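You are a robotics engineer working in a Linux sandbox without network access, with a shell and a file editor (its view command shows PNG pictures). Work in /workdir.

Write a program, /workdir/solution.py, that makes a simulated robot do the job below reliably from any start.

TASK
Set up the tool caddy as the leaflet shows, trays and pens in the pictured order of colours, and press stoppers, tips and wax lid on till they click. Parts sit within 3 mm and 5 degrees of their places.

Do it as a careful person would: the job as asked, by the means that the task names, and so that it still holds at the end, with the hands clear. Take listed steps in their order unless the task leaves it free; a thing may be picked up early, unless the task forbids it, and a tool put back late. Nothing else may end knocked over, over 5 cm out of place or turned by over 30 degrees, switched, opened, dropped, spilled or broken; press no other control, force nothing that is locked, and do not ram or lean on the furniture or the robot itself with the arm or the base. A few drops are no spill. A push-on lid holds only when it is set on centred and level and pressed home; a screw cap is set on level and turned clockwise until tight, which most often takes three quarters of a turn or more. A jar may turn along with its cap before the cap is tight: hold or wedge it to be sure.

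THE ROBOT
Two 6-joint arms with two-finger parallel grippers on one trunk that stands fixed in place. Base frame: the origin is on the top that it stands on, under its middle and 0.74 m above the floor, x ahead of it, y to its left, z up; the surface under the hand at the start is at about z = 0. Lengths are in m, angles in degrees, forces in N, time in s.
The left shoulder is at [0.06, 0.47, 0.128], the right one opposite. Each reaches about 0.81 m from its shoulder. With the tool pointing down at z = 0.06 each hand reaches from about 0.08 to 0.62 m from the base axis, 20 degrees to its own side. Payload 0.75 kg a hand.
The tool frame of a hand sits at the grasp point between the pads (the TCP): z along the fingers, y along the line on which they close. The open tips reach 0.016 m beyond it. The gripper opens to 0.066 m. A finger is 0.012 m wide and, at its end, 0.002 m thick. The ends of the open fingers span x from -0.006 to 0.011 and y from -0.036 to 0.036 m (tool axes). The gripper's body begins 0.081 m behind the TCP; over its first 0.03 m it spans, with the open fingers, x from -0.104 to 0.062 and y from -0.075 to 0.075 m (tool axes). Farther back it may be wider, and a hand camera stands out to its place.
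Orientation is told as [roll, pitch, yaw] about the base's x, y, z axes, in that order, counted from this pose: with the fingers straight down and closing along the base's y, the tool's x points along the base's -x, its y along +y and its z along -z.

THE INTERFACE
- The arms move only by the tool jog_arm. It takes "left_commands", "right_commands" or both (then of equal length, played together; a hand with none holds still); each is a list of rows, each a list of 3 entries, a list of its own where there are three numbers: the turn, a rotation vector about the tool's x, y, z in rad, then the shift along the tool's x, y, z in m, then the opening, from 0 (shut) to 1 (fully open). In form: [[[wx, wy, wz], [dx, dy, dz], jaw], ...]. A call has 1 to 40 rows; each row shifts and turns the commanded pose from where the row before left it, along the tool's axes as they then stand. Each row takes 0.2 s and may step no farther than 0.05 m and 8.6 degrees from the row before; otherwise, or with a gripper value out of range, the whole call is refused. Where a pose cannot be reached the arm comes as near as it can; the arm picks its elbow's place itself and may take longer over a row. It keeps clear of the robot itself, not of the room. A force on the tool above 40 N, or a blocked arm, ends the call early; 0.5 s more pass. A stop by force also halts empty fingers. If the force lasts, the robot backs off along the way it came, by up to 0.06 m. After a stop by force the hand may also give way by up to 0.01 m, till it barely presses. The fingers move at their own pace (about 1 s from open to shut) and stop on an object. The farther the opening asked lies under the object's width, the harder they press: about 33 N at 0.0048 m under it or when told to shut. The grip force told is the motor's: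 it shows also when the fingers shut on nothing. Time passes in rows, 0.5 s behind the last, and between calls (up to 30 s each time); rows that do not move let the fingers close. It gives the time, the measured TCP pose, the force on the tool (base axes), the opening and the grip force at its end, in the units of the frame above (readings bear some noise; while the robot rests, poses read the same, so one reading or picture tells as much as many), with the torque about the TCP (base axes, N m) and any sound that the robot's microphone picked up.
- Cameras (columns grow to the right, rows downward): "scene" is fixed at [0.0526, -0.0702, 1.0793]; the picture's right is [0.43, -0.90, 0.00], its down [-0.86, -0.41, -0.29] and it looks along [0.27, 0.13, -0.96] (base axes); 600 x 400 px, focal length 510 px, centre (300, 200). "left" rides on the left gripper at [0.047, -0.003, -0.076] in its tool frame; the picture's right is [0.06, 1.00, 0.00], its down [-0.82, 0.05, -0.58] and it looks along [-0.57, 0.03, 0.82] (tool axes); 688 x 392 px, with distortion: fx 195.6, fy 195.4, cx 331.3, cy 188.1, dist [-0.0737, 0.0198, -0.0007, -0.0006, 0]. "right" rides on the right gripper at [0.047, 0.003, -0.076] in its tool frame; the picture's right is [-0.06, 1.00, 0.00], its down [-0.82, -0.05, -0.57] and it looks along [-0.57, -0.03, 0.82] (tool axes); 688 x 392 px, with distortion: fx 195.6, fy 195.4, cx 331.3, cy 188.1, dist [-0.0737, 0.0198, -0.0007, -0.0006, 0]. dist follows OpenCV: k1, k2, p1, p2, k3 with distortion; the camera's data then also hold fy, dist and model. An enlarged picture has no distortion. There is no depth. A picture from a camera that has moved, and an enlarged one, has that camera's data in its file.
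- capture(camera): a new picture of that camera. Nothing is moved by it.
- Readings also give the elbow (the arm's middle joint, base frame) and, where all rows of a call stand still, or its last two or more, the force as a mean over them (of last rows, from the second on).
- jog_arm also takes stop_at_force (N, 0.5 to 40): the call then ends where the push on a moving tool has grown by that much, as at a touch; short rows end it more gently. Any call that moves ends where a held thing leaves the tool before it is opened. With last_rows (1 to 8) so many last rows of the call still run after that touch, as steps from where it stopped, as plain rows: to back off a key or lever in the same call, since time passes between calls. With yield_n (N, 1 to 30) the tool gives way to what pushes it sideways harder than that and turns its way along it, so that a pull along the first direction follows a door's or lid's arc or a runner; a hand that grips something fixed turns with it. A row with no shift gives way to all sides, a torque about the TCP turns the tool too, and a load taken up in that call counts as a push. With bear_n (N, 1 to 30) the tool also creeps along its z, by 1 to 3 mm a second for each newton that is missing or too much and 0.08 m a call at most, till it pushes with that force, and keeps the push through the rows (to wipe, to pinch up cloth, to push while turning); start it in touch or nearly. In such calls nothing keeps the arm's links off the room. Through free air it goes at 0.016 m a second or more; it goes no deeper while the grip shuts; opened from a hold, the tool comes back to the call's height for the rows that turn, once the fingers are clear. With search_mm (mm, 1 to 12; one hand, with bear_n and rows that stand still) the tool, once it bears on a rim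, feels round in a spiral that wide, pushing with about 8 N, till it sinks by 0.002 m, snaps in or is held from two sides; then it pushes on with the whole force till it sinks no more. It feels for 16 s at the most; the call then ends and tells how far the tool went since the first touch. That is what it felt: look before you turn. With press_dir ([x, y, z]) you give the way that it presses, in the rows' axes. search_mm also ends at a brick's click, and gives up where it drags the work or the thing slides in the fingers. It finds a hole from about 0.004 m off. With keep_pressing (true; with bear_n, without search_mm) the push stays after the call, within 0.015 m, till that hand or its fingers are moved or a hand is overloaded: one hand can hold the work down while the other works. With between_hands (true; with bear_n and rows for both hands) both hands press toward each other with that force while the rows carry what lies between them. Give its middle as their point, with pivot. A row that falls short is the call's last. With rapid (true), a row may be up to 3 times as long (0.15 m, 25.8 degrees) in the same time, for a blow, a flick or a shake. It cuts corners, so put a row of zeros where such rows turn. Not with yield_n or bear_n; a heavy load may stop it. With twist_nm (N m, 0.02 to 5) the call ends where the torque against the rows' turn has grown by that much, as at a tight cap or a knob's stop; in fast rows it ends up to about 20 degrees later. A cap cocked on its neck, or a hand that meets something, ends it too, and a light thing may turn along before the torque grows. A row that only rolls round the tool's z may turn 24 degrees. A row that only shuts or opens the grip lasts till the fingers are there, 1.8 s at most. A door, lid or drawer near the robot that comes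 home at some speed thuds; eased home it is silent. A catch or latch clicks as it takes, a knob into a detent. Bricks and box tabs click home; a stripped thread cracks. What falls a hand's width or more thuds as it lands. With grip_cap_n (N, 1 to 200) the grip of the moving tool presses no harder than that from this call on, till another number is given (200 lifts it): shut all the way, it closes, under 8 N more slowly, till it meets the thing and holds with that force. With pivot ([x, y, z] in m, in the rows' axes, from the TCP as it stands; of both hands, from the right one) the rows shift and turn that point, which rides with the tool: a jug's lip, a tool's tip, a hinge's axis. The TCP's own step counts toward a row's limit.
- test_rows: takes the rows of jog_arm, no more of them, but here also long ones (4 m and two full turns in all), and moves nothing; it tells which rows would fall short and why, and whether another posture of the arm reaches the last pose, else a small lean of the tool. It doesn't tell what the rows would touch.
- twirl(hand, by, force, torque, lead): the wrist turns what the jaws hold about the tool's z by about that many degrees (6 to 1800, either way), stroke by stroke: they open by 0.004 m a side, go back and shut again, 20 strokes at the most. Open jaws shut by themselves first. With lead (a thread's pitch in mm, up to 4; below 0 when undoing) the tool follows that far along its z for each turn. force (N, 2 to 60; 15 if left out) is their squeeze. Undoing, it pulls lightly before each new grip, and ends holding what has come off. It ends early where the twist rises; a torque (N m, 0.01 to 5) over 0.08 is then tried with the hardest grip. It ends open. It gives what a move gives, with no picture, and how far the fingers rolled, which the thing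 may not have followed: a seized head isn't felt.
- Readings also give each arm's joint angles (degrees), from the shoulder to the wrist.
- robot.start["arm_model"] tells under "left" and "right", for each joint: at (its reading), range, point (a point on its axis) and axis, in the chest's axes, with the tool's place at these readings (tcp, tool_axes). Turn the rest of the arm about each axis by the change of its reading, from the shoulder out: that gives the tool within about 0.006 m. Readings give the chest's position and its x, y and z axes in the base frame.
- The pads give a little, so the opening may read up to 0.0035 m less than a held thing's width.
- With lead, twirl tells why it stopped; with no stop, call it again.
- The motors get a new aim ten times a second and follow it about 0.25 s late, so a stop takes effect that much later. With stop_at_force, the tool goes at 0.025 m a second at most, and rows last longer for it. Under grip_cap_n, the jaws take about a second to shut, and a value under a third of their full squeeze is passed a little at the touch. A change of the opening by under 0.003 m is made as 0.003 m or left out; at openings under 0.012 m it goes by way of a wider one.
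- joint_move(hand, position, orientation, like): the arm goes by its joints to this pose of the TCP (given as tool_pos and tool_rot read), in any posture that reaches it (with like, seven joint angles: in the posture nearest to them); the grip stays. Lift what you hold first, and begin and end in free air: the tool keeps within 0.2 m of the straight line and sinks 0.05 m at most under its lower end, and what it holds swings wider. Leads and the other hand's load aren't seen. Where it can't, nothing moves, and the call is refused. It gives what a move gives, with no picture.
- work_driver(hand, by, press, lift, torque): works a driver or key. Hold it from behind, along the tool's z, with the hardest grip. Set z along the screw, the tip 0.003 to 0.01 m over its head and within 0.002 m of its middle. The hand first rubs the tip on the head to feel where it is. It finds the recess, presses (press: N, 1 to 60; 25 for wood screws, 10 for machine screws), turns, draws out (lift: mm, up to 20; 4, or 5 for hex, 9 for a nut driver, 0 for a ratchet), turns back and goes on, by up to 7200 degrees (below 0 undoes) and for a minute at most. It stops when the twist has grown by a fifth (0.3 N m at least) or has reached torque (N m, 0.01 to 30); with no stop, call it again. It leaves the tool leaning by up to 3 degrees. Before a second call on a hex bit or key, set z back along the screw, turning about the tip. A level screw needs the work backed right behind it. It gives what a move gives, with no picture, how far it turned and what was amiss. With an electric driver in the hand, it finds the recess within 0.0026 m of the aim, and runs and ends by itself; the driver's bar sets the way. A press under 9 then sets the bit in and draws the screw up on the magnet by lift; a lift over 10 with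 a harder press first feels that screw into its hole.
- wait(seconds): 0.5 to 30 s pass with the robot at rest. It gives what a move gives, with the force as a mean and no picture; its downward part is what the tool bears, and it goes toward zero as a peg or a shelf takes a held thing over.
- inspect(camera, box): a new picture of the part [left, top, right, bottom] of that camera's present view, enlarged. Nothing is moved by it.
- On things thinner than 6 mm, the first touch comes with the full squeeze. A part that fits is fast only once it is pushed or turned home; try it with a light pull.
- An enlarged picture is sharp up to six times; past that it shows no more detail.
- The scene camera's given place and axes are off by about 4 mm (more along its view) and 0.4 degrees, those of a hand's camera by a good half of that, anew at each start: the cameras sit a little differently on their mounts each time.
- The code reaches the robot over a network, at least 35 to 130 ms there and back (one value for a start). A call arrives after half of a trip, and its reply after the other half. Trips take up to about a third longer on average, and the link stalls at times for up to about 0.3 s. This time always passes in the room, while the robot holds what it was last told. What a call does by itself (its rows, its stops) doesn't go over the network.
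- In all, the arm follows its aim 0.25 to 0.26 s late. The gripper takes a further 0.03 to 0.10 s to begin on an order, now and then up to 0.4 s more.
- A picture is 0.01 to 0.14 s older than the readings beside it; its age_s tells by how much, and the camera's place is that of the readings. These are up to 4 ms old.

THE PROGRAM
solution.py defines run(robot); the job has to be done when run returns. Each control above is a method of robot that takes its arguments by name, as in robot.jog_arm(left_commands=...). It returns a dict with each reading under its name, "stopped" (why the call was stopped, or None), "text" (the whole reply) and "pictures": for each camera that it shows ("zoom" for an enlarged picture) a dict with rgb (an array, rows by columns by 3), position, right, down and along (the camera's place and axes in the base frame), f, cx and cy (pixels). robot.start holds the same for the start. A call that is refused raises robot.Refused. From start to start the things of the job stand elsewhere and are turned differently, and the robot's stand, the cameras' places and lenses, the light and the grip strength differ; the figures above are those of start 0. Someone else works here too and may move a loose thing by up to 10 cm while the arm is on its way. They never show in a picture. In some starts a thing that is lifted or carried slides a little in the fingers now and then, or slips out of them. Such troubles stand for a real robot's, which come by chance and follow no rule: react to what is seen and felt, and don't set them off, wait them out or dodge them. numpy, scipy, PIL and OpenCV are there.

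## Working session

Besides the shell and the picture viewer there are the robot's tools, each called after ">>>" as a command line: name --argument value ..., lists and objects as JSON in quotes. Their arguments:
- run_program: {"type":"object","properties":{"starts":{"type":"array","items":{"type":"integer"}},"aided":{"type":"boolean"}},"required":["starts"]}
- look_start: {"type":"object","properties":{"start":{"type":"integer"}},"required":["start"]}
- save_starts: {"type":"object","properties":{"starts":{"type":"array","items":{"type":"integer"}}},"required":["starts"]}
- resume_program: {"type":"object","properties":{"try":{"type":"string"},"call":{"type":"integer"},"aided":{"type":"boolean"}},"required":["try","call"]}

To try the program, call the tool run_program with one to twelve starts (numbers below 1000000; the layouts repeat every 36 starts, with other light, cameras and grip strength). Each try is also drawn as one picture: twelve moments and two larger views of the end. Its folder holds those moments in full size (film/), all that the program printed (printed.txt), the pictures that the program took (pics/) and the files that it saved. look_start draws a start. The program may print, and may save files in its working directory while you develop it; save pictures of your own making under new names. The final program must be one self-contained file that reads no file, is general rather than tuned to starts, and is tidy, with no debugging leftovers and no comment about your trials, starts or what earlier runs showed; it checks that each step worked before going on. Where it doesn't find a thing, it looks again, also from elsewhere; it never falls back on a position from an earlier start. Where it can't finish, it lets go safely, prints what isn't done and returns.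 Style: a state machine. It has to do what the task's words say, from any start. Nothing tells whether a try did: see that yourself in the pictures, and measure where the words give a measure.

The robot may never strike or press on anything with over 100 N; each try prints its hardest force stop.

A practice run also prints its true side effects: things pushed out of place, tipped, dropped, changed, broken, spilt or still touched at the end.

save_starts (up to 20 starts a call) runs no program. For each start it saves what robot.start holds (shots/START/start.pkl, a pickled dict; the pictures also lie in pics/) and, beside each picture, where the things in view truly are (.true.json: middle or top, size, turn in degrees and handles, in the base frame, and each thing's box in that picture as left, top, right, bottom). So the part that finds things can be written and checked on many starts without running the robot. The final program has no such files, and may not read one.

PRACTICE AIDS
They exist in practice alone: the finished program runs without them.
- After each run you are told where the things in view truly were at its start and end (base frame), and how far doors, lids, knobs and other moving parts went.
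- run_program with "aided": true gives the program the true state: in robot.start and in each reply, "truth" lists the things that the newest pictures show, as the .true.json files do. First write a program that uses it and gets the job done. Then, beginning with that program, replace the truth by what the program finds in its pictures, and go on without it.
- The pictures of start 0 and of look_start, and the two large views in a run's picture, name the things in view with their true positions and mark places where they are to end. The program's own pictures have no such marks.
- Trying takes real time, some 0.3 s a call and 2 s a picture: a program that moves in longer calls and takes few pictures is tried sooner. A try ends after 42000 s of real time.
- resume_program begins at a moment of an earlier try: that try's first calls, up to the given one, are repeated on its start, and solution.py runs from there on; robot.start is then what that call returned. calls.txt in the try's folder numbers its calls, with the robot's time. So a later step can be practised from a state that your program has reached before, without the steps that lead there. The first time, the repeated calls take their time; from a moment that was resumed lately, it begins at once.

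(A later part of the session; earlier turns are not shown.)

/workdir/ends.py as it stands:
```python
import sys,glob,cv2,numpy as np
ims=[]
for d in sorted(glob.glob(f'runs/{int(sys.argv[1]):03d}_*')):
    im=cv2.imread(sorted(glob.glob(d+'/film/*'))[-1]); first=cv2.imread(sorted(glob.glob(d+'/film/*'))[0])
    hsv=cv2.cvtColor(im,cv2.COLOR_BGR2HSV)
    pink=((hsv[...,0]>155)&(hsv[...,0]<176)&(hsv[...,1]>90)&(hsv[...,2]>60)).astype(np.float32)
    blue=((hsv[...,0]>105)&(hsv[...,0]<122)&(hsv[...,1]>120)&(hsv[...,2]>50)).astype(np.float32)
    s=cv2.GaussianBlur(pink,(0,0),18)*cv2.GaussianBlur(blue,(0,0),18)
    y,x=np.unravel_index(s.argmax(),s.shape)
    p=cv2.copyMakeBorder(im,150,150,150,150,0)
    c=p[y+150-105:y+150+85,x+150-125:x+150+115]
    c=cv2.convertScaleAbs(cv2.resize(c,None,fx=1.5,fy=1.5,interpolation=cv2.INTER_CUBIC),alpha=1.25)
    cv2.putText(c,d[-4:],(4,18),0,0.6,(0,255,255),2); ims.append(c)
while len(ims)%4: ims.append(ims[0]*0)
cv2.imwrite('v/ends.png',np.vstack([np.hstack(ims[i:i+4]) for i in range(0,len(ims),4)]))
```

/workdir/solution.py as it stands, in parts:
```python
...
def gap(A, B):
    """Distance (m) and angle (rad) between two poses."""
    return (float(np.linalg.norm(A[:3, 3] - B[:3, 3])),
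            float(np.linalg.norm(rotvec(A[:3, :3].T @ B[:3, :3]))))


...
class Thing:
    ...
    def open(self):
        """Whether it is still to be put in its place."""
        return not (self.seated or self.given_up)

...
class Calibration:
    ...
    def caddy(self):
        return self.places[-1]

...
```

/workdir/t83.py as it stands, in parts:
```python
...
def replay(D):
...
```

>>> run_program --starts '[8759,8796,8833,8870,8907,8944,8981,9018,9055,9092,9129,9166]'

```text
start 8759: the program ran to its end; ended at 1085 s after 655 calls; force stops 0; side effects: none; picture: runs/088_start8759/film.png
truly, at the start (base frame, m): tool caddy middle [0.33, 0.08, 0.017], turned -90.0 degrees; spouted tray middle [0.068, 0.181, 0.009], turned 39.0 degrees; spouted tray middle [0.6, 0.4, 0.009], turned -61.0 degrees; spouted tray middle [0.221, 0.483, 0.009], turned 148.0 degrees; spouted tray middle [0.332, 0.321, 0.009], turned 148.0 degrees; resin pen middle [0.314, -0.307, 0.019], turned -85.0 degrees; resin pen middle [0.305, -0.21, 0.019], turned -85.0 degrees; resin pen middle [0.31, -0.26, 0.019], turned -85.0 degrees; wax pot middle [0.32, -0.105, 0.011], turned 160.0 degrees; spout stopper middle [0.506, 0.289, 0.005], turned -125.0 degrees; spout stopper middle [0.439, 0.436, 0.005], turned -149.0 degrees; spout stopper middle [0.464, 0.215, 0.005], turned 5.0 degrees; spout stopper middle [0.426, 0.341, 0.005], turned 17.0 degrees; placer tip middle [0.46, 0.08, 0.007], turned 58.0 degrees; placer tip middle [0.409, -0.221, 0.007], turned 143.0 degrees; placer tip middle [0.211, -0.198, 0.007], turned 101.0 degrees
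truly, at the end (base frame, m): tool caddy middle [0.33, 0.08, 0.017], turned -90.0 degrees; spouted tray middle [0.304, 0.176, 0.021], turned -91.0 degrees; spouted tray middle [0.305, 0.112, 0.021], turned -90.0 degrees; spouted tray middle [0.304, 0.047, 0.021], turned -90.0 degrees; spouted tray middle [0.305, -0.017, 0.021], turned -90.0 degrees; resin pen middle [0.388, 0.175, 0.068], turned 157.0 degrees; resin pen middle [0.388, 0.116, 0.068], turned -174.0 degrees; resin pen middle [0.388, 0.056, 0.068], turned 81.0 degrees; wax pot middle [0.389, -0.017, 0.023], turned -68.0 degrees; spout stopper middle [0.341, 0.176, 0.029], turned 90.0 degrees; spout stopper middle [0.342, 0.112, 0.029], turned 90.0 degrees; spout stopper middle [0.342, -0.017, 0.029], turned 90.0 degrees; spout stopper middle [0.341, 0.047, 0.029], turned 90.0 degrees; placer tip middle [0.388, 0.175, 0.129], turned 91.0 degrees; placer tip middle [0.388, 0.116, 0.129], turned -91.0 degrees; placer tip middle [0.388, 0.056, 0.129], turned -90.0 degrees
The caddy is set up.

start 8796: the program ran to its end; ended at 1027 s after 619 calls; force stops 0; side effects: none; picture: runs/088_start8796/film.png
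truly, at the start (base frame, m): tool caddy middle [0.342, -0.012, 0.017], turned -87.0 degrees; spouted tray middle [0.382, 0.282, 0.009], turned -53.0 degrees; spouted tray middle [0.169, 0.194, 0.009], turned -178.0 degrees; spouted tray middle [0.178, 0.328, 0.009], turned 18.0 degrees; spouted tray middle [0.154, -0.001, 0.009], turned 86.0 degrees; resin pen middle [0.226, -0.35, 0.019], turned -117.0 degrees; resin pen middle [0.271, -0.263, 0.019], turned -117.0 degrees; resin pen middle [0.248, -0.308, 0.019], turned -117.0 degrees; wax pot middle [0.467, -0.144, 0.011], turned -85.0 degrees; spout stopper middle [0.486, -0.087, 0.005], turned -90.0 degrees; spout stopper middle [0.549, 0.224, 0.005], turned -176.0 degrees; spout stopper middle [0.363, 0.163, 0.005], turned 49.0 degrees; spout stopper middle [0.519, 0.173, 0.005], turned 59.0 degrees; placer tip middle [0.315, -0.184, 0.007], turned -105.0 degrees; placer tip middle [0.386, -0.341, 0.007], turned -59.0 degrees; placer tip middle [0.394, -0.482, 0.007], turned -84.0 degrees
truly, at the end (base frame, m): tool caddy middle [0.342, -0.012, 0.017], turned -87.0 degrees; spouted tray middle [0.311, 0.082, 0.021], turned -87.0 degrees; spouted tray middle [0.313, 0.018, 0.021], turned -87.0 degrees; spouted tray middle [0.318, -0.046, 0.021], turned -86.0 degrees; spouted tray middle [0.322, -0.109, 0.021], turned -87.0 degrees; resin pen middle [0.394, 0.087, 0.068], turned 79.0 degrees; resin pen middle [0.398, 0.027, 0.068], turned 118.0 degrees; resin pen middle [0.401, -0.033, 0.068], turned 100.0 degrees; wax pot middle [0.406, -0.105, 0.023], turned 139.0 degrees; spout stopper middle [0.359, -0.107, 0.029], turned 94.0 degrees; spout stopper middle [0.348, 0.084, 0.029], turned 93.0 degrees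; spout stopper middle [0.355, -0.044, 0.029], turned 94.0 degrees; spout stopper middle [0.35, 0.021, 0.029], turned 94.0 degrees; placer tip middle [0.401, -0.033, 0.129], turned -87.0 degrees; placer tip middle [0.394, 0.087, 0.129], turned -87.0 degrees; placer tip middle [0.398, 0.027, 0.129], turned -87.0 degrees
The caddy is set up.

start 8833: the program ran to its end; ended at 1097 s after 658 calls; force stops 0; side effects: none; picture: runs/088_start8833/film.png
truly, at the start (base frame, m): tool caddy middle [0.331, -0.042, 0.017], turned -91.0 degrees; spouted tray middle [0.389, 0.214, 0.009], turned 26.0 degrees; spouted tray middle [0.463, 0.094, 0.009], turned 178.0 degrees; spouted tray middle [0.569, 0.308, 0.009], turned 110.0 degrees; spouted tray middle [0.121, 0.289, 0.009], turned 162.0 degrees; resin pen middle [0.24, -0.375, 0.019], turned -114.0 degrees; resin pen middle [0.279, -0.285, 0.019], turned -114.0 degrees; resin pen middle [0.259, -0.331, 0.019], turned -114.0 degrees; wax pot middle [0.208, -0.186, 0.011], turned -104.0 degrees; spout stopper middle [0.324, 0.149, 0.005], turned -1.0 degrees; spout stopper middle [0.265, 0.173, 0.005], turned -50.0 degrees; spout stopper middle [0.332, 0.312, 0.005], turned 78.0 degrees; spout stopper middle [0.267, 0.298, 0.005], turned -127.0 degrees; placer tip middle [0.32, -0.223, 0.007], turned -155.0 degrees; placer tip middle [0.475, -0.319, 0.007], turned 47.0 degrees; placer tip middle [0.381, -0.29, 0.007], turned -176.0 degrees
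truly, at the end (base frame, m): tool caddy middle [0.331, -0.042, 0.017], turned -91.0 degrees; spouted tray middle [0.307, 0.054, 0.021], turned -91.0 degrees; spouted tray middle [0.306, -0.01, 0.021], turned -91.0 degrees; spouted tray middle [0.305, -0.073, 0.021], turned -91.0 degrees; spouted tray middle [0.304, -0.138, 0.021], turned -91.0 degrees; resin pen middle [0.391, 0.053, 0.068], turned 171.0 degrees; resin pen middle [0.389, -0.007, 0.068], turned 85.0 degrees; resin pen middle [0.389, -0.067, 0.068], turned 51.0 degrees; wax pot middle [0.389, -0.139, 0.023], turned -179.0 degrees; spout stopper middle [0.343, -0.011, 0.029], turned 89.0 degrees; spout stopper middle [0.342, -0.074, 0.029], turned 89.0 degrees; spout stopper middle [0.341, -0.139, 0.029], turned -91.0 degrees; spout stopper middle [0.344, 0.053, 0.029], turned 89.0 degrees; placer tip middle [0.389, -0.067, 0.129], turned -90.0 degrees; placer tip middle [0.391, 0.053, 0.129], turned 90.0 degrees; placer tip middle [0.389, -0.007, 0.129], turned -90.0 degrees
The caddy is set up.

start 8870: the program ran to its end; ended at 1007 s after 618 calls; force stops 0; side effects: none; picture: runs/088_start8870/film.png
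truly, at the start (base frame, m): tool caddy middle [0.28, 0.03, 0.017], turned -90.0 degrees; spouted tray middle [0.446, 0.479, 0.009], turned 100.0 degrees; spouted tray middle [0.419, 0.348, 0.009], turned -31.0 degrees; spouted tray middle [0.269, 0.468, 0.009], turned -99.0 degrees; spouted tray middle [0.203, 0.231, 0.009], turned -64.0 degrees; resin pen middle [0.257, -0.319, 0.019], turned -90.0 degrees; resin pen middle [0.257, -0.221, 0.019], turned -90.0 degrees; resin pen middle [0.257, -0.271, 0.019], turned -90.0 degrees; wax pot middle [0.084, 0.011, 0.011], turned -96.0 degrees; spout stopper middle [0.4, 0.187, 0.005], turned -7.0 degrees; spout stopper middle [0.282, 0.389, 0.005], turned 46.0 degrees; spout stopper middle [0.31, 0.202, 0.005], turned -162.0 degrees; spout stopper middle [0.391, -0.007, 0.005], turned 106.0 degrees; placer tip middle [0.286, -0.156, 0.007], turned -152.0 degrees; placer tip middle [0.285, -0.402, 0.007], turned -110.0 degrees; placer tip middle [0.085, -0.24, 0.007], turned 62.0 degrees
truly, at the end (base frame, m): tool caddy middle [0.28, 0.03, 0.017], turned -90.0 degrees; spouted tray middle [0.253, 0.127, 0.021], turned -90.0 degrees; spouted tray middle [0.255, 0.063, 0.021], turned -90.0 degrees; spouted tray middle [0.254, -0.001, 0.021], turned -90.0 degrees; spouted tray middle [0.254, -0.066, 0.021], turned -91.0 degrees; resin pen middle [0.338, 0.127, 0.068], turned -170.0 degrees; resin pen middle [0.338, 0.067, 0.068], turned -174.0 degrees; resin pen middle [0.338, 0.006, 0.068], turned 167.0 degrees; wax pot middle [0.338, -0.065, 0.023], turned 102.0 degrees; spout stopper middle [0.292, 0.063, 0.029], turned 90.0 degrees; spout stopper middle [0.291, -0.001, 0.029], turned 90.0 degrees; spout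 stopper middle [0.291, -0.066, 0.029], turned 90.0 degrees; spout stopper middle [0.29, 0.127, 0.029], turned 90.0 degrees; placer tip middle [0.338, 0.006, 0.129], turned -91.0 degrees; placer tip middle [0.338, 0.127, 0.129], turned 90.0 degrees; placer tip middle [0.338, 0.067, 0.129], turned 90.0 degrees
The caddy is set up.

start 8907: the program ran to its end; ended at 1088 s after 683 calls; force stops 0; side effects: none; picture: runs/088_start8907/film.png
truly, at the start (base frame, m): tool caddy middle [0.349, 0.023, 0.017], turned -95.0 degrees; spouted tray middle [0.427, 0.316, 0.009], turned -153.0 degrees; spouted tray middle [0.322, 0.247, 0.009], turned 156.0 degrees; spouted tray middle [0.256, 0.368, 0.009], turned -80.0 degrees; spouted tray middle [0.302, 0.495, 0.009], turned -36.0 degrees; resin pen middle [0.349, -0.349, 0.019], turned -84.0 degrees; resin pen middle [0.339, -0.252, 0.019], turned -84.0 degrees; resin pen middle [0.344, -0.301, 0.019], turned -84.0 degrees; wax pot middle [0.181, 0.122, 0.011], turned 65.0 degrees; spout stopper middle [0.45, 0.423, 0.005], turned 102.0 degrees; spout stopper middle [0.083, 0.111, 0.005], turned -35.0 degrees; spout stopper middle [0.444, 0.206, 0.005], turned -123.0 degrees; spout stopper middle [0.204, 0.271, 0.005], turned 135.0 degrees; placer tip middle [0.18, -0.062, 0.007], turned 144.0 degrees; placer tip middle [0.531, -0.207, 0.007], turned 179.0 degrees; placer tip middle [0.531, -0.279, 0.007], turned 31.0 degrees
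truly, at the end (base frame, m): tool caddy middle [0.349, 0.023, 0.017], turned -95.0 degrees; spouted tray middle [0.333, 0.12, 0.021], turned -95.0 degrees; spouted tray middle [0.327, 0.057, 0.021], turned -95.0 degrees; spouted tray middle [0.321, -0.007, 0.021], turned -96.0 degrees; spouted tray middle [0.314, -0.071, 0.021], turned -96.0 degrees; resin pen middle [0.416, 0.113, 0.068], turned 111.0 degrees; resin pen middle [0.411, 0.053, 0.068], turned -175.0 degrees; resin pen middle [0.404, -0.007, 0.068], turned 163.0 degrees; wax pot middle [0.399, -0.079, 0.023], turned -179.0 degrees; spout stopper middle [0.351, -0.075, 0.029], turned 84.0 degrees; spout stopper middle [0.358, -0.01, 0.029], turned 84.0 degrees; spout stopper middle [0.37, 0.117, 0.029], turned 85.0 degrees; spout stopper middle [0.364, 0.054, 0.029], turned 85.0 degrees; placer tip middle [0.404, -0.007, 0.129], turned 84.0 degrees; placer tip middle [0.411, 0.053, 0.129], turned -94.0 degrees; placer tip middle [0.416, 0.113, 0.129], turned -95.0 degrees
stopper of the white tray: it has moved
The caddy is set up.

start 8944: the program ran to its end; ended at 890 s after 549 calls; force stops 0; side effects: none; picture: runs/088_start8944/film.png
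truly, at the start (base frame, m): tool caddy middle [0.34, -0.045, 0.017], turned -94.0 degrees; spouted tray middle [0.512, 0.319, 0.009], turned 73.0 degrees; spouted tray middle [0.319, 0.215, 0.009], turned 80.0 degrees; spouted tray middle [0.419, 0.458, 0.009], turned -33.0 degrees; spouted tray middle [0.131, 0.069, 0.009], turned -129.0 degrees; resin pen middle [0.23, -0.35, 0.019], turned -73.0 degrees; resin pen middle [0.201, -0.256, 0.019], turned -73.0 degrees; resin pen middle [0.216, -0.304, 0.019], turned -73.0 degrees; wax pot middle [0.469, -0.169, 0.011], turned 89.0 degrees; spout stopper middle [0.434, 0.158, 0.005], turned 123.0 degrees; spout stopper middle [0.347, 0.161, 0.005], turned 90.0 degrees; spout stopper middle [0.314, 0.318, 0.005], turned -85.0 degrees; spout stopper middle [0.215, 0.337, 0.005], turned 23.0 degrees; placer tip middle [0.216, -0.154, 0.007], turned -175.0 degrees; placer tip middle [0.383, -0.25, 0.007], turned -179.0 degrees; placer tip middle [0.331, -0.268, 0.007], turned -112.0 degrees
truly, at the end (base frame, m): tool caddy middle [0.356, -0.07, 0.017], turned -95.0 degrees; spouted tray middle [0.339, 0.027, 0.021], turned -94.0 degrees; spouted tray middle [0.333, -0.036, 0.021], turned -95.0 degrees; spouted tray middle [0.328, -0.1, 0.021], turned -95.0 degrees; spouted tray middle [0.323, -0.164, 0.021], turned -95.0 degrees; resin pen middle [0.422, 0.021, 0.068], turned 95.0 degrees; resin pen middle [0.417, -0.039, 0.068], turned 81.0 degrees; resin pen middle [0.413, -0.099, 0.068], turned 93.0 degrees; wax pot middle [0.407, -0.171, 0.023], turned -142.0 degrees; spout stopper middle [0.369, -0.04, 0.029], turned 85.0 degrees; spout stopper middle [0.376, 0.024, 0.029], turned 86.0 degrees; spout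 stopper middle [0.36, -0.167, 0.029], turned 85.0 degrees; spout stopper middle [0.365, -0.104, 0.029], turned 85.0 degrees; placer tip middle [0.417, -0.039, 0.129], turned -95.0 degrees; placer tip middle [0.422, 0.021, 0.129], turned -95.0 degrees; placer tip middle [0.413, -0.099, 0.129], turned -95.0 degrees
The caddy is set up.

start 8981: the program ran to its end; ended at 1026 s after 602 calls; force stops 0; side effects: none; picture: runs/088_start8981/film.png
truly, at the start (base frame, m): tool caddy middle [0.2, -0.035, 0.017], turned 180.0 degrees; spouted tray middle [0.394, 0.284, 0.009], turned -99.0 degrees; spouted tray middle [0.413, 0.192, 0.009], turned -93.0 degrees; spouted tray middle [0.251, 0.264, 0.009], turned 89.0 degrees; spouted tray middle [0.31, 0.11, 0.009], turned -105.0 degrees; resin pen middle [0.31, -0.416, 0.019], turned -108.0 degrees; resin pen middle [0.341, -0.323, 0.019], turned -108.0 degrees; resin pen middle [0.325, -0.371, 0.019], turned -108.0 degrees; wax pot middle [0.432, -0.195, 0.011], turned 141.0 degrees; spout stopper middle [0.366, 0.347, 0.005], turned 56.0 degrees; spout stopper middle [0.37, 0.032, 0.005], turned -88.0 degrees; spout stopper middle [0.42, 0.131, 0.005], turned -48.0 degrees; spout stopper middle [0.417, 0.083, 0.005], turned -4.0 degrees; placer tip middle [0.438, -0.011, 0.007], turned -12.0 degrees; placer tip middle [0.589, -0.382, 0.007], turned 104.0 degrees; placer tip middle [0.597, -0.291, 0.007], turned -105.0 degrees
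truly, at the end (base frame, m): tool caddy middle [0.2, -0.037, 0.017], turned 179.0 degrees; spouted tray middle [0.297, -0.011, 0.021], turned 179.0 degrees; spouted tray middle [0.232, -0.011, 0.021], turned 180.0 degrees; spouted tray middle [0.168, -0.011, 0.021], turned 179.0 degrees; spouted tray middle [0.104, -0.01, 0.021], turned 179.0 degrees; resin pen middle [0.295, -0.096, 0.068], turned 19.0 degrees; resin pen middle [0.235, -0.095, 0.068], turned 70.0 degrees; resin pen middle [0.174, -0.094, 0.068], turned 24.0 degrees; wax pot middle [0.102, -0.093, 0.023], turned -89.0 degrees; spout stopper middle [0.104, -0.047, 0.029], turned 0.0 degrees; spout stopper middle [0.232, -0.048, 0.029], turned -1.0 degrees; spout stopper middle [0.168, -0.048, 0.029], turned -1.0 degrees; spout stopper middle [0.296, -0.048, 0.029], turned 179.0 degrees; placer tip middle [0.174, -0.094, 0.129], turned -1.0 degrees; placer tip middle [0.235, -0.095, 0.13], turned -180.0 degrees; placer tip middle [0.295, -0.096, 0.129], turned 179.0 degrees
The caddy is set up.

start 9018: the program ran to its end; ended at 1055 s after 652 calls; force stops 0; side effects: none; picture: runs/088_start9018/film.png
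truly, at the start (base frame, m): tool caddy middle [0.299, -0.049, 0.017], turned -9.0 degrees; spouted tray middle [0.189, 0.332, 0.009], turned 18.0 degrees; spouted tray middle [0.497, 0.375, 0.009], turned 131.0 degrees; spouted tray middle [0.282, 0.342, 0.009], turned -9.0 degrees; spouted tray middle [0.319, 0.158, 0.009], turned 13.0 degrees; resin pen middle [0.225, -0.383, 0.019], turned -89.0 degrees; resin pen middle [0.224, -0.285, 0.019], turned -89.0 degrees; resin pen middle [0.225, -0.335, 0.019], turned -89.0 degrees; wax pot middle [0.194, -0.208, 0.011], turned -84.0 degrees; spout stopper middle [0.468, 0.257, 0.005], turned 145.0 degrees; spout stopper middle [0.154, 0.118, 0.005], turned 80.0 degrees; spout stopper middle [0.499, 0.107, 0.005], turned -141.0 degrees; spout stopper middle [0.403, 0.157, 0.005], turned -87.0 degrees; placer tip middle [0.501, -0.113, 0.007], turned -68.0 degrees; placer tip middle [0.483, -0.158, 0.007], turned 128.0 degrees; placer tip middle [0.438, -0.255, 0.007], turned -9.0 degrees
truly, at the end (base frame, m): tool caddy middle [0.299, -0.047, 0.017], turned -9.0 degrees; spouted tray middle [0.2, -0.057, 0.021], turned -9.0 degrees; spouted tray middle [0.263, -0.068, 0.021], turned -9.0 degrees; spouted tray middle [0.326, -0.078, 0.021], turned -9.0 degrees; spouted tray middle [0.39, -0.088, 0.021], turned -10.0 degrees; resin pen middle [0.213, 0.026, 0.068], turned 114.0 degrees; resin pen middle [0.272, 0.016, 0.068], turned -134.0 degrees; resin pen middle [0.332, 0.006, 0.068], turned -139.0 degrees; wax pot middle [0.402, -0.006, 0.023], turned 20.0 degrees; spout stopper middle [0.269, -0.032, 0.029], turned -9.0 degrees; spout stopper middle [0.396, -0.052, 0.029], turned -9.0 degrees; spout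 stopper middle [0.205, -0.02, 0.029], turned -9.0 degrees; spout stopper middle [0.332, -0.042, 0.029], turned -9.0 degrees; placer tip middle [0.272, 0.016, 0.129], turned 170.0 degrees; placer tip middle [0.332, 0.007, 0.129], turned -9.0 degrees; placer tip middle [0.213, 0.026, 0.129], turned -9.0 degrees
The caddy is set up.

start 9055: the program ran to its end; ended at 1004 s after 588 calls; force stops 0; side effects: none; picture: runs/088_start9055/film.png
truly, at the start (base frame, m): tool caddy middle [0.33, -0.02, 0.017], turned -90.0 degrees; spouted tray middle [0.14, 0.117, 0.009], turned 33.0 degrees; spouted tray middle [0.318, 0.259, 0.009], turned 120.0 degrees; spouted tray middle [0.442, 0.318, 0.009], turned 92.0 degrees; spouted tray middle [0.143, -0.048, 0.009], turned 102.0 degrees; resin pen middle [0.307, -0.369, 0.019], turned -90.0 degrees; resin pen middle [0.307, -0.271, 0.019], turned -90.0 degrees; resin pen middle [0.307, -0.321, 0.019], turned -90.0 degrees; wax pot middle [0.319, -0.21, 0.011], turned -110.0 degrees; spout stopper middle [0.408, 0.443, 0.005], turned -65.0 degrees; spout stopper middle [0.341, 0.348, 0.005], turned 46.0 degrees; spout stopper middle [0.535, 0.373, 0.005], turned -92.0 degrees; spout stopper middle [0.227, 0.145, 0.005], turned -170.0 degrees; placer tip middle [0.173, -0.204, 0.007], turned -62.0 degrees; placer tip middle [0.473, -0.36, 0.007], turned -53.0 degrees; placer tip middle [0.394, -0.436, 0.007], turned -146.0 degrees
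truly, at the end (base frame, m): tool caddy middle [0.33, -0.02, 0.017], turned -90.0 degrees; spouted tray middle [0.305, 0.075, 0.021], turned -90.0 degrees; spouted tray middle [0.305, 0.011, 0.021], turned -90.0 degrees; spouted tray middle [0.305, -0.052, 0.021], turned -90.0 degrees; spouted tray middle [0.304, -0.117, 0.021], turned -90.0 degrees; resin pen middle [0.388, 0.076, 0.068], turned 86.0 degrees; resin pen middle [0.388, 0.016, 0.068], turned 81.0 degrees; resin pen middle [0.388, -0.045, 0.068], turned 98.0 degrees; wax pot middle [0.388, -0.116, 0.023], turned 12.0 degrees; spout stopper middle [0.341, -0.117, 0.029], turned 90.0 degrees; spout stopper middle [0.342, -0.052, 0.029], turned 90.0 degrees; spout stopper middle [0.342, 0.011, 0.029], turned 89.0 degrees; spout stopper middle [0.342, 0.075, 0.029], turned 90.0 degrees; placer tip middle [0.388, -0.045, 0.13], turned -90.0 degrees; placer tip middle [0.388, 0.016, 0.129], turned -91.0 degrees; placer tip middle [0.388, 0.076, 0.129], turned -91.0 degrees
The caddy is set up.

start 9092: the program ran to its end; ended at 986 s after 601 calls; force stops 0; side effects: none; picture: runs/088_start9092/film.png
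truly, at the start (base frame, m): tool caddy middle [0.33, -0.02, 0.017], turned -90.0 degrees; spouted tray middle [0.072, 0.117, 0.009], turned 35.0 degrees; spouted tray middle [0.184, 0.071, 0.009], turned 149.0 degrees; spouted tray middle [0.377, 0.395, 0.009], turned -36.0 degrees; spouted tray middle [0.277, 0.231, 0.009], turned 107.0 degrees; resin pen middle [0.213, -0.346, 0.019], turned -107.0 degrees; resin pen middle [0.242, -0.252, 0.019], turned -107.0 degrees; resin pen middle [0.227, -0.3, 0.019], turned -107.0 degrees; wax pot middle [0.109, -0.092, 0.011], turned 74.0 degrees; spout stopper middle [0.474, -0.024, 0.005], turned 82.0 degrees; spout stopper middle [0.467, 0.349, 0.005], turned -56.0 degrees; spout stopper middle [0.409, 0.201, 0.005], turned -73.0 degrees; spout stopper middle [0.173, 0.248, 0.005], turned 124.0 degrees; placer tip middle [0.187, -0.093, 0.007], turned -176.0 degrees; placer tip middle [0.419, -0.332, 0.007], turned 162.0 degrees; placer tip middle [0.245, -0.477, 0.007], turned 19.0 degrees
truly, at the end (base frame, m): tool caddy middle [0.331, -0.02, 0.017], turned -90.0 degrees; spouted tray middle [0.305, 0.076, 0.021], turned -90.0 degrees; spouted tray middle [0.305, 0.012, 0.021], turned -90.0 degrees; spouted tray middle [0.305, -0.052, 0.021], turned -91.0 degrees; spouted tray middle [0.304, -0.116, 0.021], turned -90.0 degrees; resin pen middle [0.389, 0.076, 0.068], turned 107.0 degrees; resin pen middle [0.389, 0.016, 0.068], turned 81.0 degrees; resin pen middle [0.388, -0.045, 0.068], turned 79.0 degrees; wax pot middle [0.388, -0.116, 0.023], turned -14.0 degrees; spout stopper middle [0.342, 0.076, 0.029], turned 90.0 degrees; spout stopper middle [0.341, -0.116, 0.029], turned -90.0 degrees;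 spout stopper middle [0.342, 0.012, 0.029], turned 90.0 degrees; spout stopper middle [0.342, -0.052, 0.029], turned 89.0 degrees; placer tip middle [0.389, 0.016, 0.129], turned -91.0 degrees; placer tip middle [0.388, -0.045, 0.129], turned -91.0 degrees; placer tip middle [0.389, 0.076, 0.129], turned -90.0 degrees
The caddy is set up.

start 9129: the program ran to its end; ended at 910 s after 568 calls; force stops 0; side effects: none; picture: runs/088_start9129/film.png
truly, at the start (base frame, m): tool caddy middle [0.234, -0.029, 0.017], turned -89.0 degrees; spouted tray middle [0.236, 0.231, 0.009], turned -101.0 degrees; spouted tray middle [0.389, 0.176, 0.009], turned 72.0 degrees; spouted tray middle [0.285, 0.347, 0.009], turned -55.0 degrees; spouted tray middle [0.082, 0.153, 0.009], turned -175.0 degrees; resin pen middle [0.287, -0.411, 0.019], turned -96.0 degrees; resin pen middle [0.298, -0.314, 0.019], turned -96.0 degrees; resin pen middle [0.292, -0.363, 0.019], turned -96.0 degrees; wax pot middle [0.369, -0.172, 0.011], turned -140.0 degrees; spout stopper middle [0.37, 0.338, 0.005], turned 74.0 degrees; spout stopper middle [0.392, 0.285, 0.005], turned -36.0 degrees; spout stopper middle [0.54, 0.334, 0.005], turned -60.0 degrees; spout stopper middle [0.507, 0.252, 0.005], turned -87.0 degrees; placer tip middle [0.306, -0.207, 0.007], turned 156.0 degrees; placer tip middle [0.399, -0.314, 0.007], turned 131.0 degrees; placer tip middle [0.157, -0.238, 0.007], turned 105.0 degrees
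truly, at the end (base frame, m): tool caddy middle [0.234, -0.029, 0.017], turned -89.0 degrees; spouted tray middle [0.205, 0.066, 0.021], turned -89.0 degrees; spouted tray middle [0.207, 0.002, 0.021], turned -89.0 degrees; spouted tray middle [0.209, -0.061, 0.021], turned -89.0 degrees; spouted tray middle [0.21, -0.125, 0.021], turned -88.0 degrees; resin pen middle [0.289, 0.069, 0.068], turned -140.0 degrees; resin pen middle [0.291, 0.008, 0.068], turned -108.0 degrees; resin pen middle [0.293, -0.051, 0.068], turned 50.0 degrees; wax pot middle [0.294, -0.124, 0.023], turned -163.0 degrees; spout stopper middle [0.242, 0.067, 0.029], turned -88.0 degrees; spout stopper middle [0.246, -0.06, 0.029], turned 91.0 degrees; spout stopper middle [0.244, 0.003, 0.029], turned -88.0 degrees; spout stopper middle [0.247, -0.124, 0.029], turned -88.0 degrees; placer tip middle [0.293, -0.051, 0.129], turned -89.0 degrees; placer tip middle [0.291, 0.008, 0.129], turned -90.0 degrees; placer tip middle [0.289, 0.069, 0.13], turned -88.0 degrees
The caddy is set up.

start 9166: the program ran to its end; ended at 1087 s after 664 calls; force stops 0; side effects: none; picture: runs/088_start9166/film.png
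truly, at the start (base frame, m): tool caddy middle [0.345, -0.023, 0.017], turned -93.0 degrees; spouted tray middle [0.324, 0.259, 0.009], turned -93.0 degrees; spouted tray middle [0.191, 0.059, 0.009], turned -138.0 degrees; spouted tray middle [0.156, 0.324, 0.009], turned 85.0 degrees; spouted tray middle [0.257, 0.176, 0.009], turned -114.0 degrees; resin pen middle [0.361, -0.376, 0.019], turned -69.0 degrees; resin pen middle [0.326, -0.284, 0.019], turned -69.0 degrees; resin pen middle [0.344, -0.331, 0.019], turned -69.0 degrees; wax pot middle [0.102, -0.02, 0.011], turned 153.0 degrees; spout stopper middle [0.21, -0.028, 0.005], turned 95.0 degrees; spout stopper middle [0.162, 0.239, 0.005], turned -20.0 degrees; spout stopper middle [0.443, 0.358, 0.005], turned 13.0 degrees; spout stopper middle [0.436, 0.197, 0.005], turned -81.0 degrees; placer tip middle [0.313, -0.221, 0.007], turned -52.0 degrees; placer tip middle [0.189, -0.29, 0.007], turned 176.0 degrees; placer tip middle [0.51, -0.27, 0.007], turned -176.0 degrees
truly, at the end (base frame, m): tool caddy middle [0.345, -0.023, 0.017], turned -93.0 degrees; spouted tray middle [0.323, 0.075, 0.021], turned -93.0 degrees; spouted tray middle [0.321, 0.011, 0.021], turned -93.0 degrees; spouted tray middle [0.318, -0.053, 0.021], turned -93.0 degrees; spouted tray middle [0.314, -0.118, 0.021], turned -93.0 degrees; resin pen middle [0.408, 0.071, 0.068], turned 89.0 degrees; resin pen middle [0.405, 0.011, 0.068], turned 74.0 degrees; resin pen middle [0.402, -0.05, 0.068], turned 94.0 degrees; wax pot middle [0.398, -0.121, 0.023], turned 155.0 degrees; spout stopper middle [0.357, 0.009, 0.029], turned 87.0 degrees; spout stopper middle [0.36, 0.073, 0.029], turned 88.0 degrees; spout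 stopper middle [0.351, -0.12, 0.029], turned 87.0 degrees; spout stopper middle [0.355, -0.055, 0.029], turned 87.0 degrees; placer tip middle [0.405, 0.011, 0.129], turned -93.0 degrees; placer tip middle [0.402, -0.05, 0.129], turned -92.0 degrees; placer tip middle [0.408, 0.071, 0.129], turned -92.0 degrees
The caddy is set up.
```

```bash
cd /workdir && python ends.py 88 && python - <<'EOF'
import re
s=open('t82.py').read()
new='''D={
8759:"330 80 -90;304 176 -91,305 112 -90,304 47 -90,305 -17 -90;388 175,388 116,388 56;389 -17;341 176 90,342 112 90,342 -17 90,341 47 90;388 175 91,388 116 -91,388 56 -90",
8796:"342 -12 -87;311 82 -87,313 18 -87,318 -46 -86,322 -109 -87;394 87,398 27,401 -33;406 -105;359 -107 94,348 84 93,355 -44 94,350 21 94;401 -33 -87,394 87 -87,398 27 -87",
8833:"331 -42 -91;307 54 -91,306 -10 -91,305 -73 -91,304 -138 -91;391 53,389 -7,389 -67;389 -139;343 -11 89,342 -74 89,341 -139 -91,344 53 89;389 -67 -90,391 53 90,389 -7 -90",
8870:"280 30 -90;253 127 -90,255 63 -90,254 -1 -90,254 -66 -91;338 127,338 67,338 6;338 -65;292 63 90,291 -1 90,291 -66 90,290 127 90;338 6 -91,338 127 90,338 67 90",
8907:"349 23 -95;333 120 -95,327 57 -95,321 -7 -96,314 -71 -96;416 113,411 53,404 -7;399 -79;351 -75 84,358 -10 84,370 117 85,364 54 85;404 -7 84,411 53 -94,416 113 -95",
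8944:"356 -70 -95;339 27 -94,333 -36 -95,328 -100 -95,323 -164 -95;422 21,417 -39,413 -99;407 -171;369 -40 85,376 24 86,360 -167 85,365 -104 85;417 -39 -95,422 21 -95,413 -99 -95",
8981:"200 -37 179;297 -11 179,232 -11 180,168 -11 179,104 -10 179;295 -96,235 -95,174 -94;102 -93;104 -47 0,232 -48 -1,168 -48 -1,296 -48 179;174 -94 -1,235 -95 -180,295 -96 179",
9018:"299 -47 -9;200 -57 -9,263 -68 -9,326 -78 -9,390 -88 -10;213 26,272 16,332 6;402 -6;269 -32 -9,396 -52 -9,205 -20 -9,332 -42 -9;272 16 170,332 7 -9,213 26 -9",
9055:"330 -20 -90;305 75 -90,305 11 -90,305 -52 -90,304 -117 -90;388 76,388 16,388 -45;388 -116;341 -117 90,342 -52 90,342 11 89,342 75 90;388 -45 -90,388 16 -91,388 76 -91",
9092:"331 -20 -90;305 76 -90,305 12 -90,305 -52 -91,304 -116 -90;389 76,389 16,388 -45;388 -116;342 76 90,341 -116 -90,342 12 90,342 -52 89;389 16 -91,388 -45 -91,389 76 -90",
9129:"234 -29 -89;205 66 -89,207 2 -89,209 -61 -89,210 -125 -88;289 69,291 8,293 -51;294 -124;242 67 -88,246 -60 91,244 3 -88,247 -124 -88;293 -51 -89,291 8 -90,289 69 -88",
9166:"345 -23 -93;323 75 -93,321 11 -93,318 -53 -93,314 -118 -93;408 71,405 11,402 -50;398 -121;357 9 87,360 73 88,351 -120 87,355 -55 87;405 11 -93,402 -50 -92,408 71 -92"}
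'''
exec(s[:s.index('D={')]+new+s[s.index('S=['):])
from t83 import *
job,rec=replay('088_start8944'); print([round(gap(f.T,T)[0]*1000) for _,f,T in rec], job.world.caddy[:2,3]*1000)
EOF
cmp solution.py runs/088_start9166/solution.py && echo same-as-tested; grep -n -i -E "\b(start [0-9]|trial|debug|todo|earlier run|practice|truth|conf\.json|trace\()" solution.py
```

```text
8759 worst 1.4 mm, 1 deg
8796 worst 1.5 mm, 1 deg
8833 worst 1.7 mm, 1 deg
8870 worst 1.5 mm, 1 deg
8907 worst 1.8 mm, 1 deg
8944 worst 1.6 mm, 1 deg
8981 worst 1.8 mm, 1 deg
9018 worst 1.6 mm, 1 deg
9055 worst 1.4 mm, 1 deg
9092 worst 1.4 mm, 1 deg
9129 worst 1.7 mm, 1 deg
9166 worst 1.3 mm, 1 deg
same-as-tested
452:        outline = Trace(view, T, group, blockers)
491:        found = [Trace(v, T, group, blockers, m) for v, m in zip(views, masks)]
641:        return min(self.alike(T), key=lambda A: -np.trace(A[:3, :3].T @ other[:3, :3]))
1818:        like = lambda g, arm, R: g.arm is arm and np.trace(R.T @ (T @ g.G)[:3, :3]) > 1 + 2 * math.cos(20 * RAD)Traceback (most recent call last):
  File "<stdin>", line 19, in <module>
  File "/workdir/t83.py", line 6, in replay
    r=R(); r.start=pickle.load(open(f'/workdir/shots/{D.split("start")[1]}/start.pkl','rb'))
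                               ~~~~^^^^^^^^^^^^^^^^^^^^^^^^^^^^^^^^^^^^^^^^^^^^^^^^^^^^^^^^
FileNotFoundError: [Errno 2] No such file or directory: '/workdir/shots/8944/start.pkl'
```

View /workdir/v/ends.png

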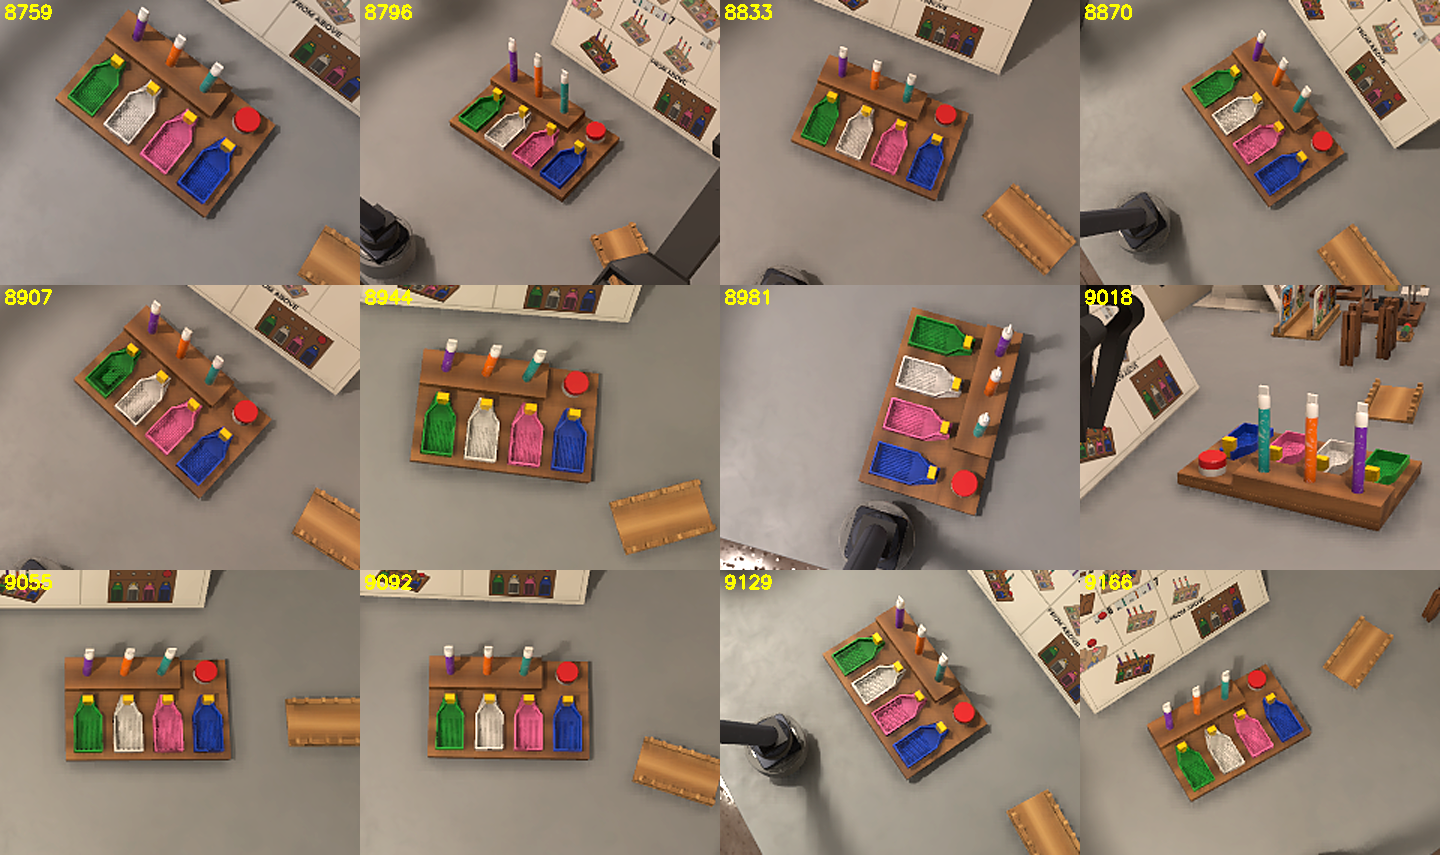

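>>> save_starts --starts '[8944]'

```text
shots/8944: start.pkl, pics/000_scene.true.json, pics/000_right.true.json, pics/000_left.true.json
```

```bash
cd /workdir && python -c "
from t83 import *
job,rec=replay('088_start8944'); print([round(gap(f.T,T)[0]*1000) for _,f,T in rec], job.world.caddy[:2,3]*1000)"; cmp solution.py built_088.py && echo final-in-place
```

```text
[23, 16, 4, 1, 20, 4, 1, 0, 1, 1, 31, 1, 1, 1, 1, 1, 0, 0, 1] [359.7307 -67.6043]
final-in-place
```

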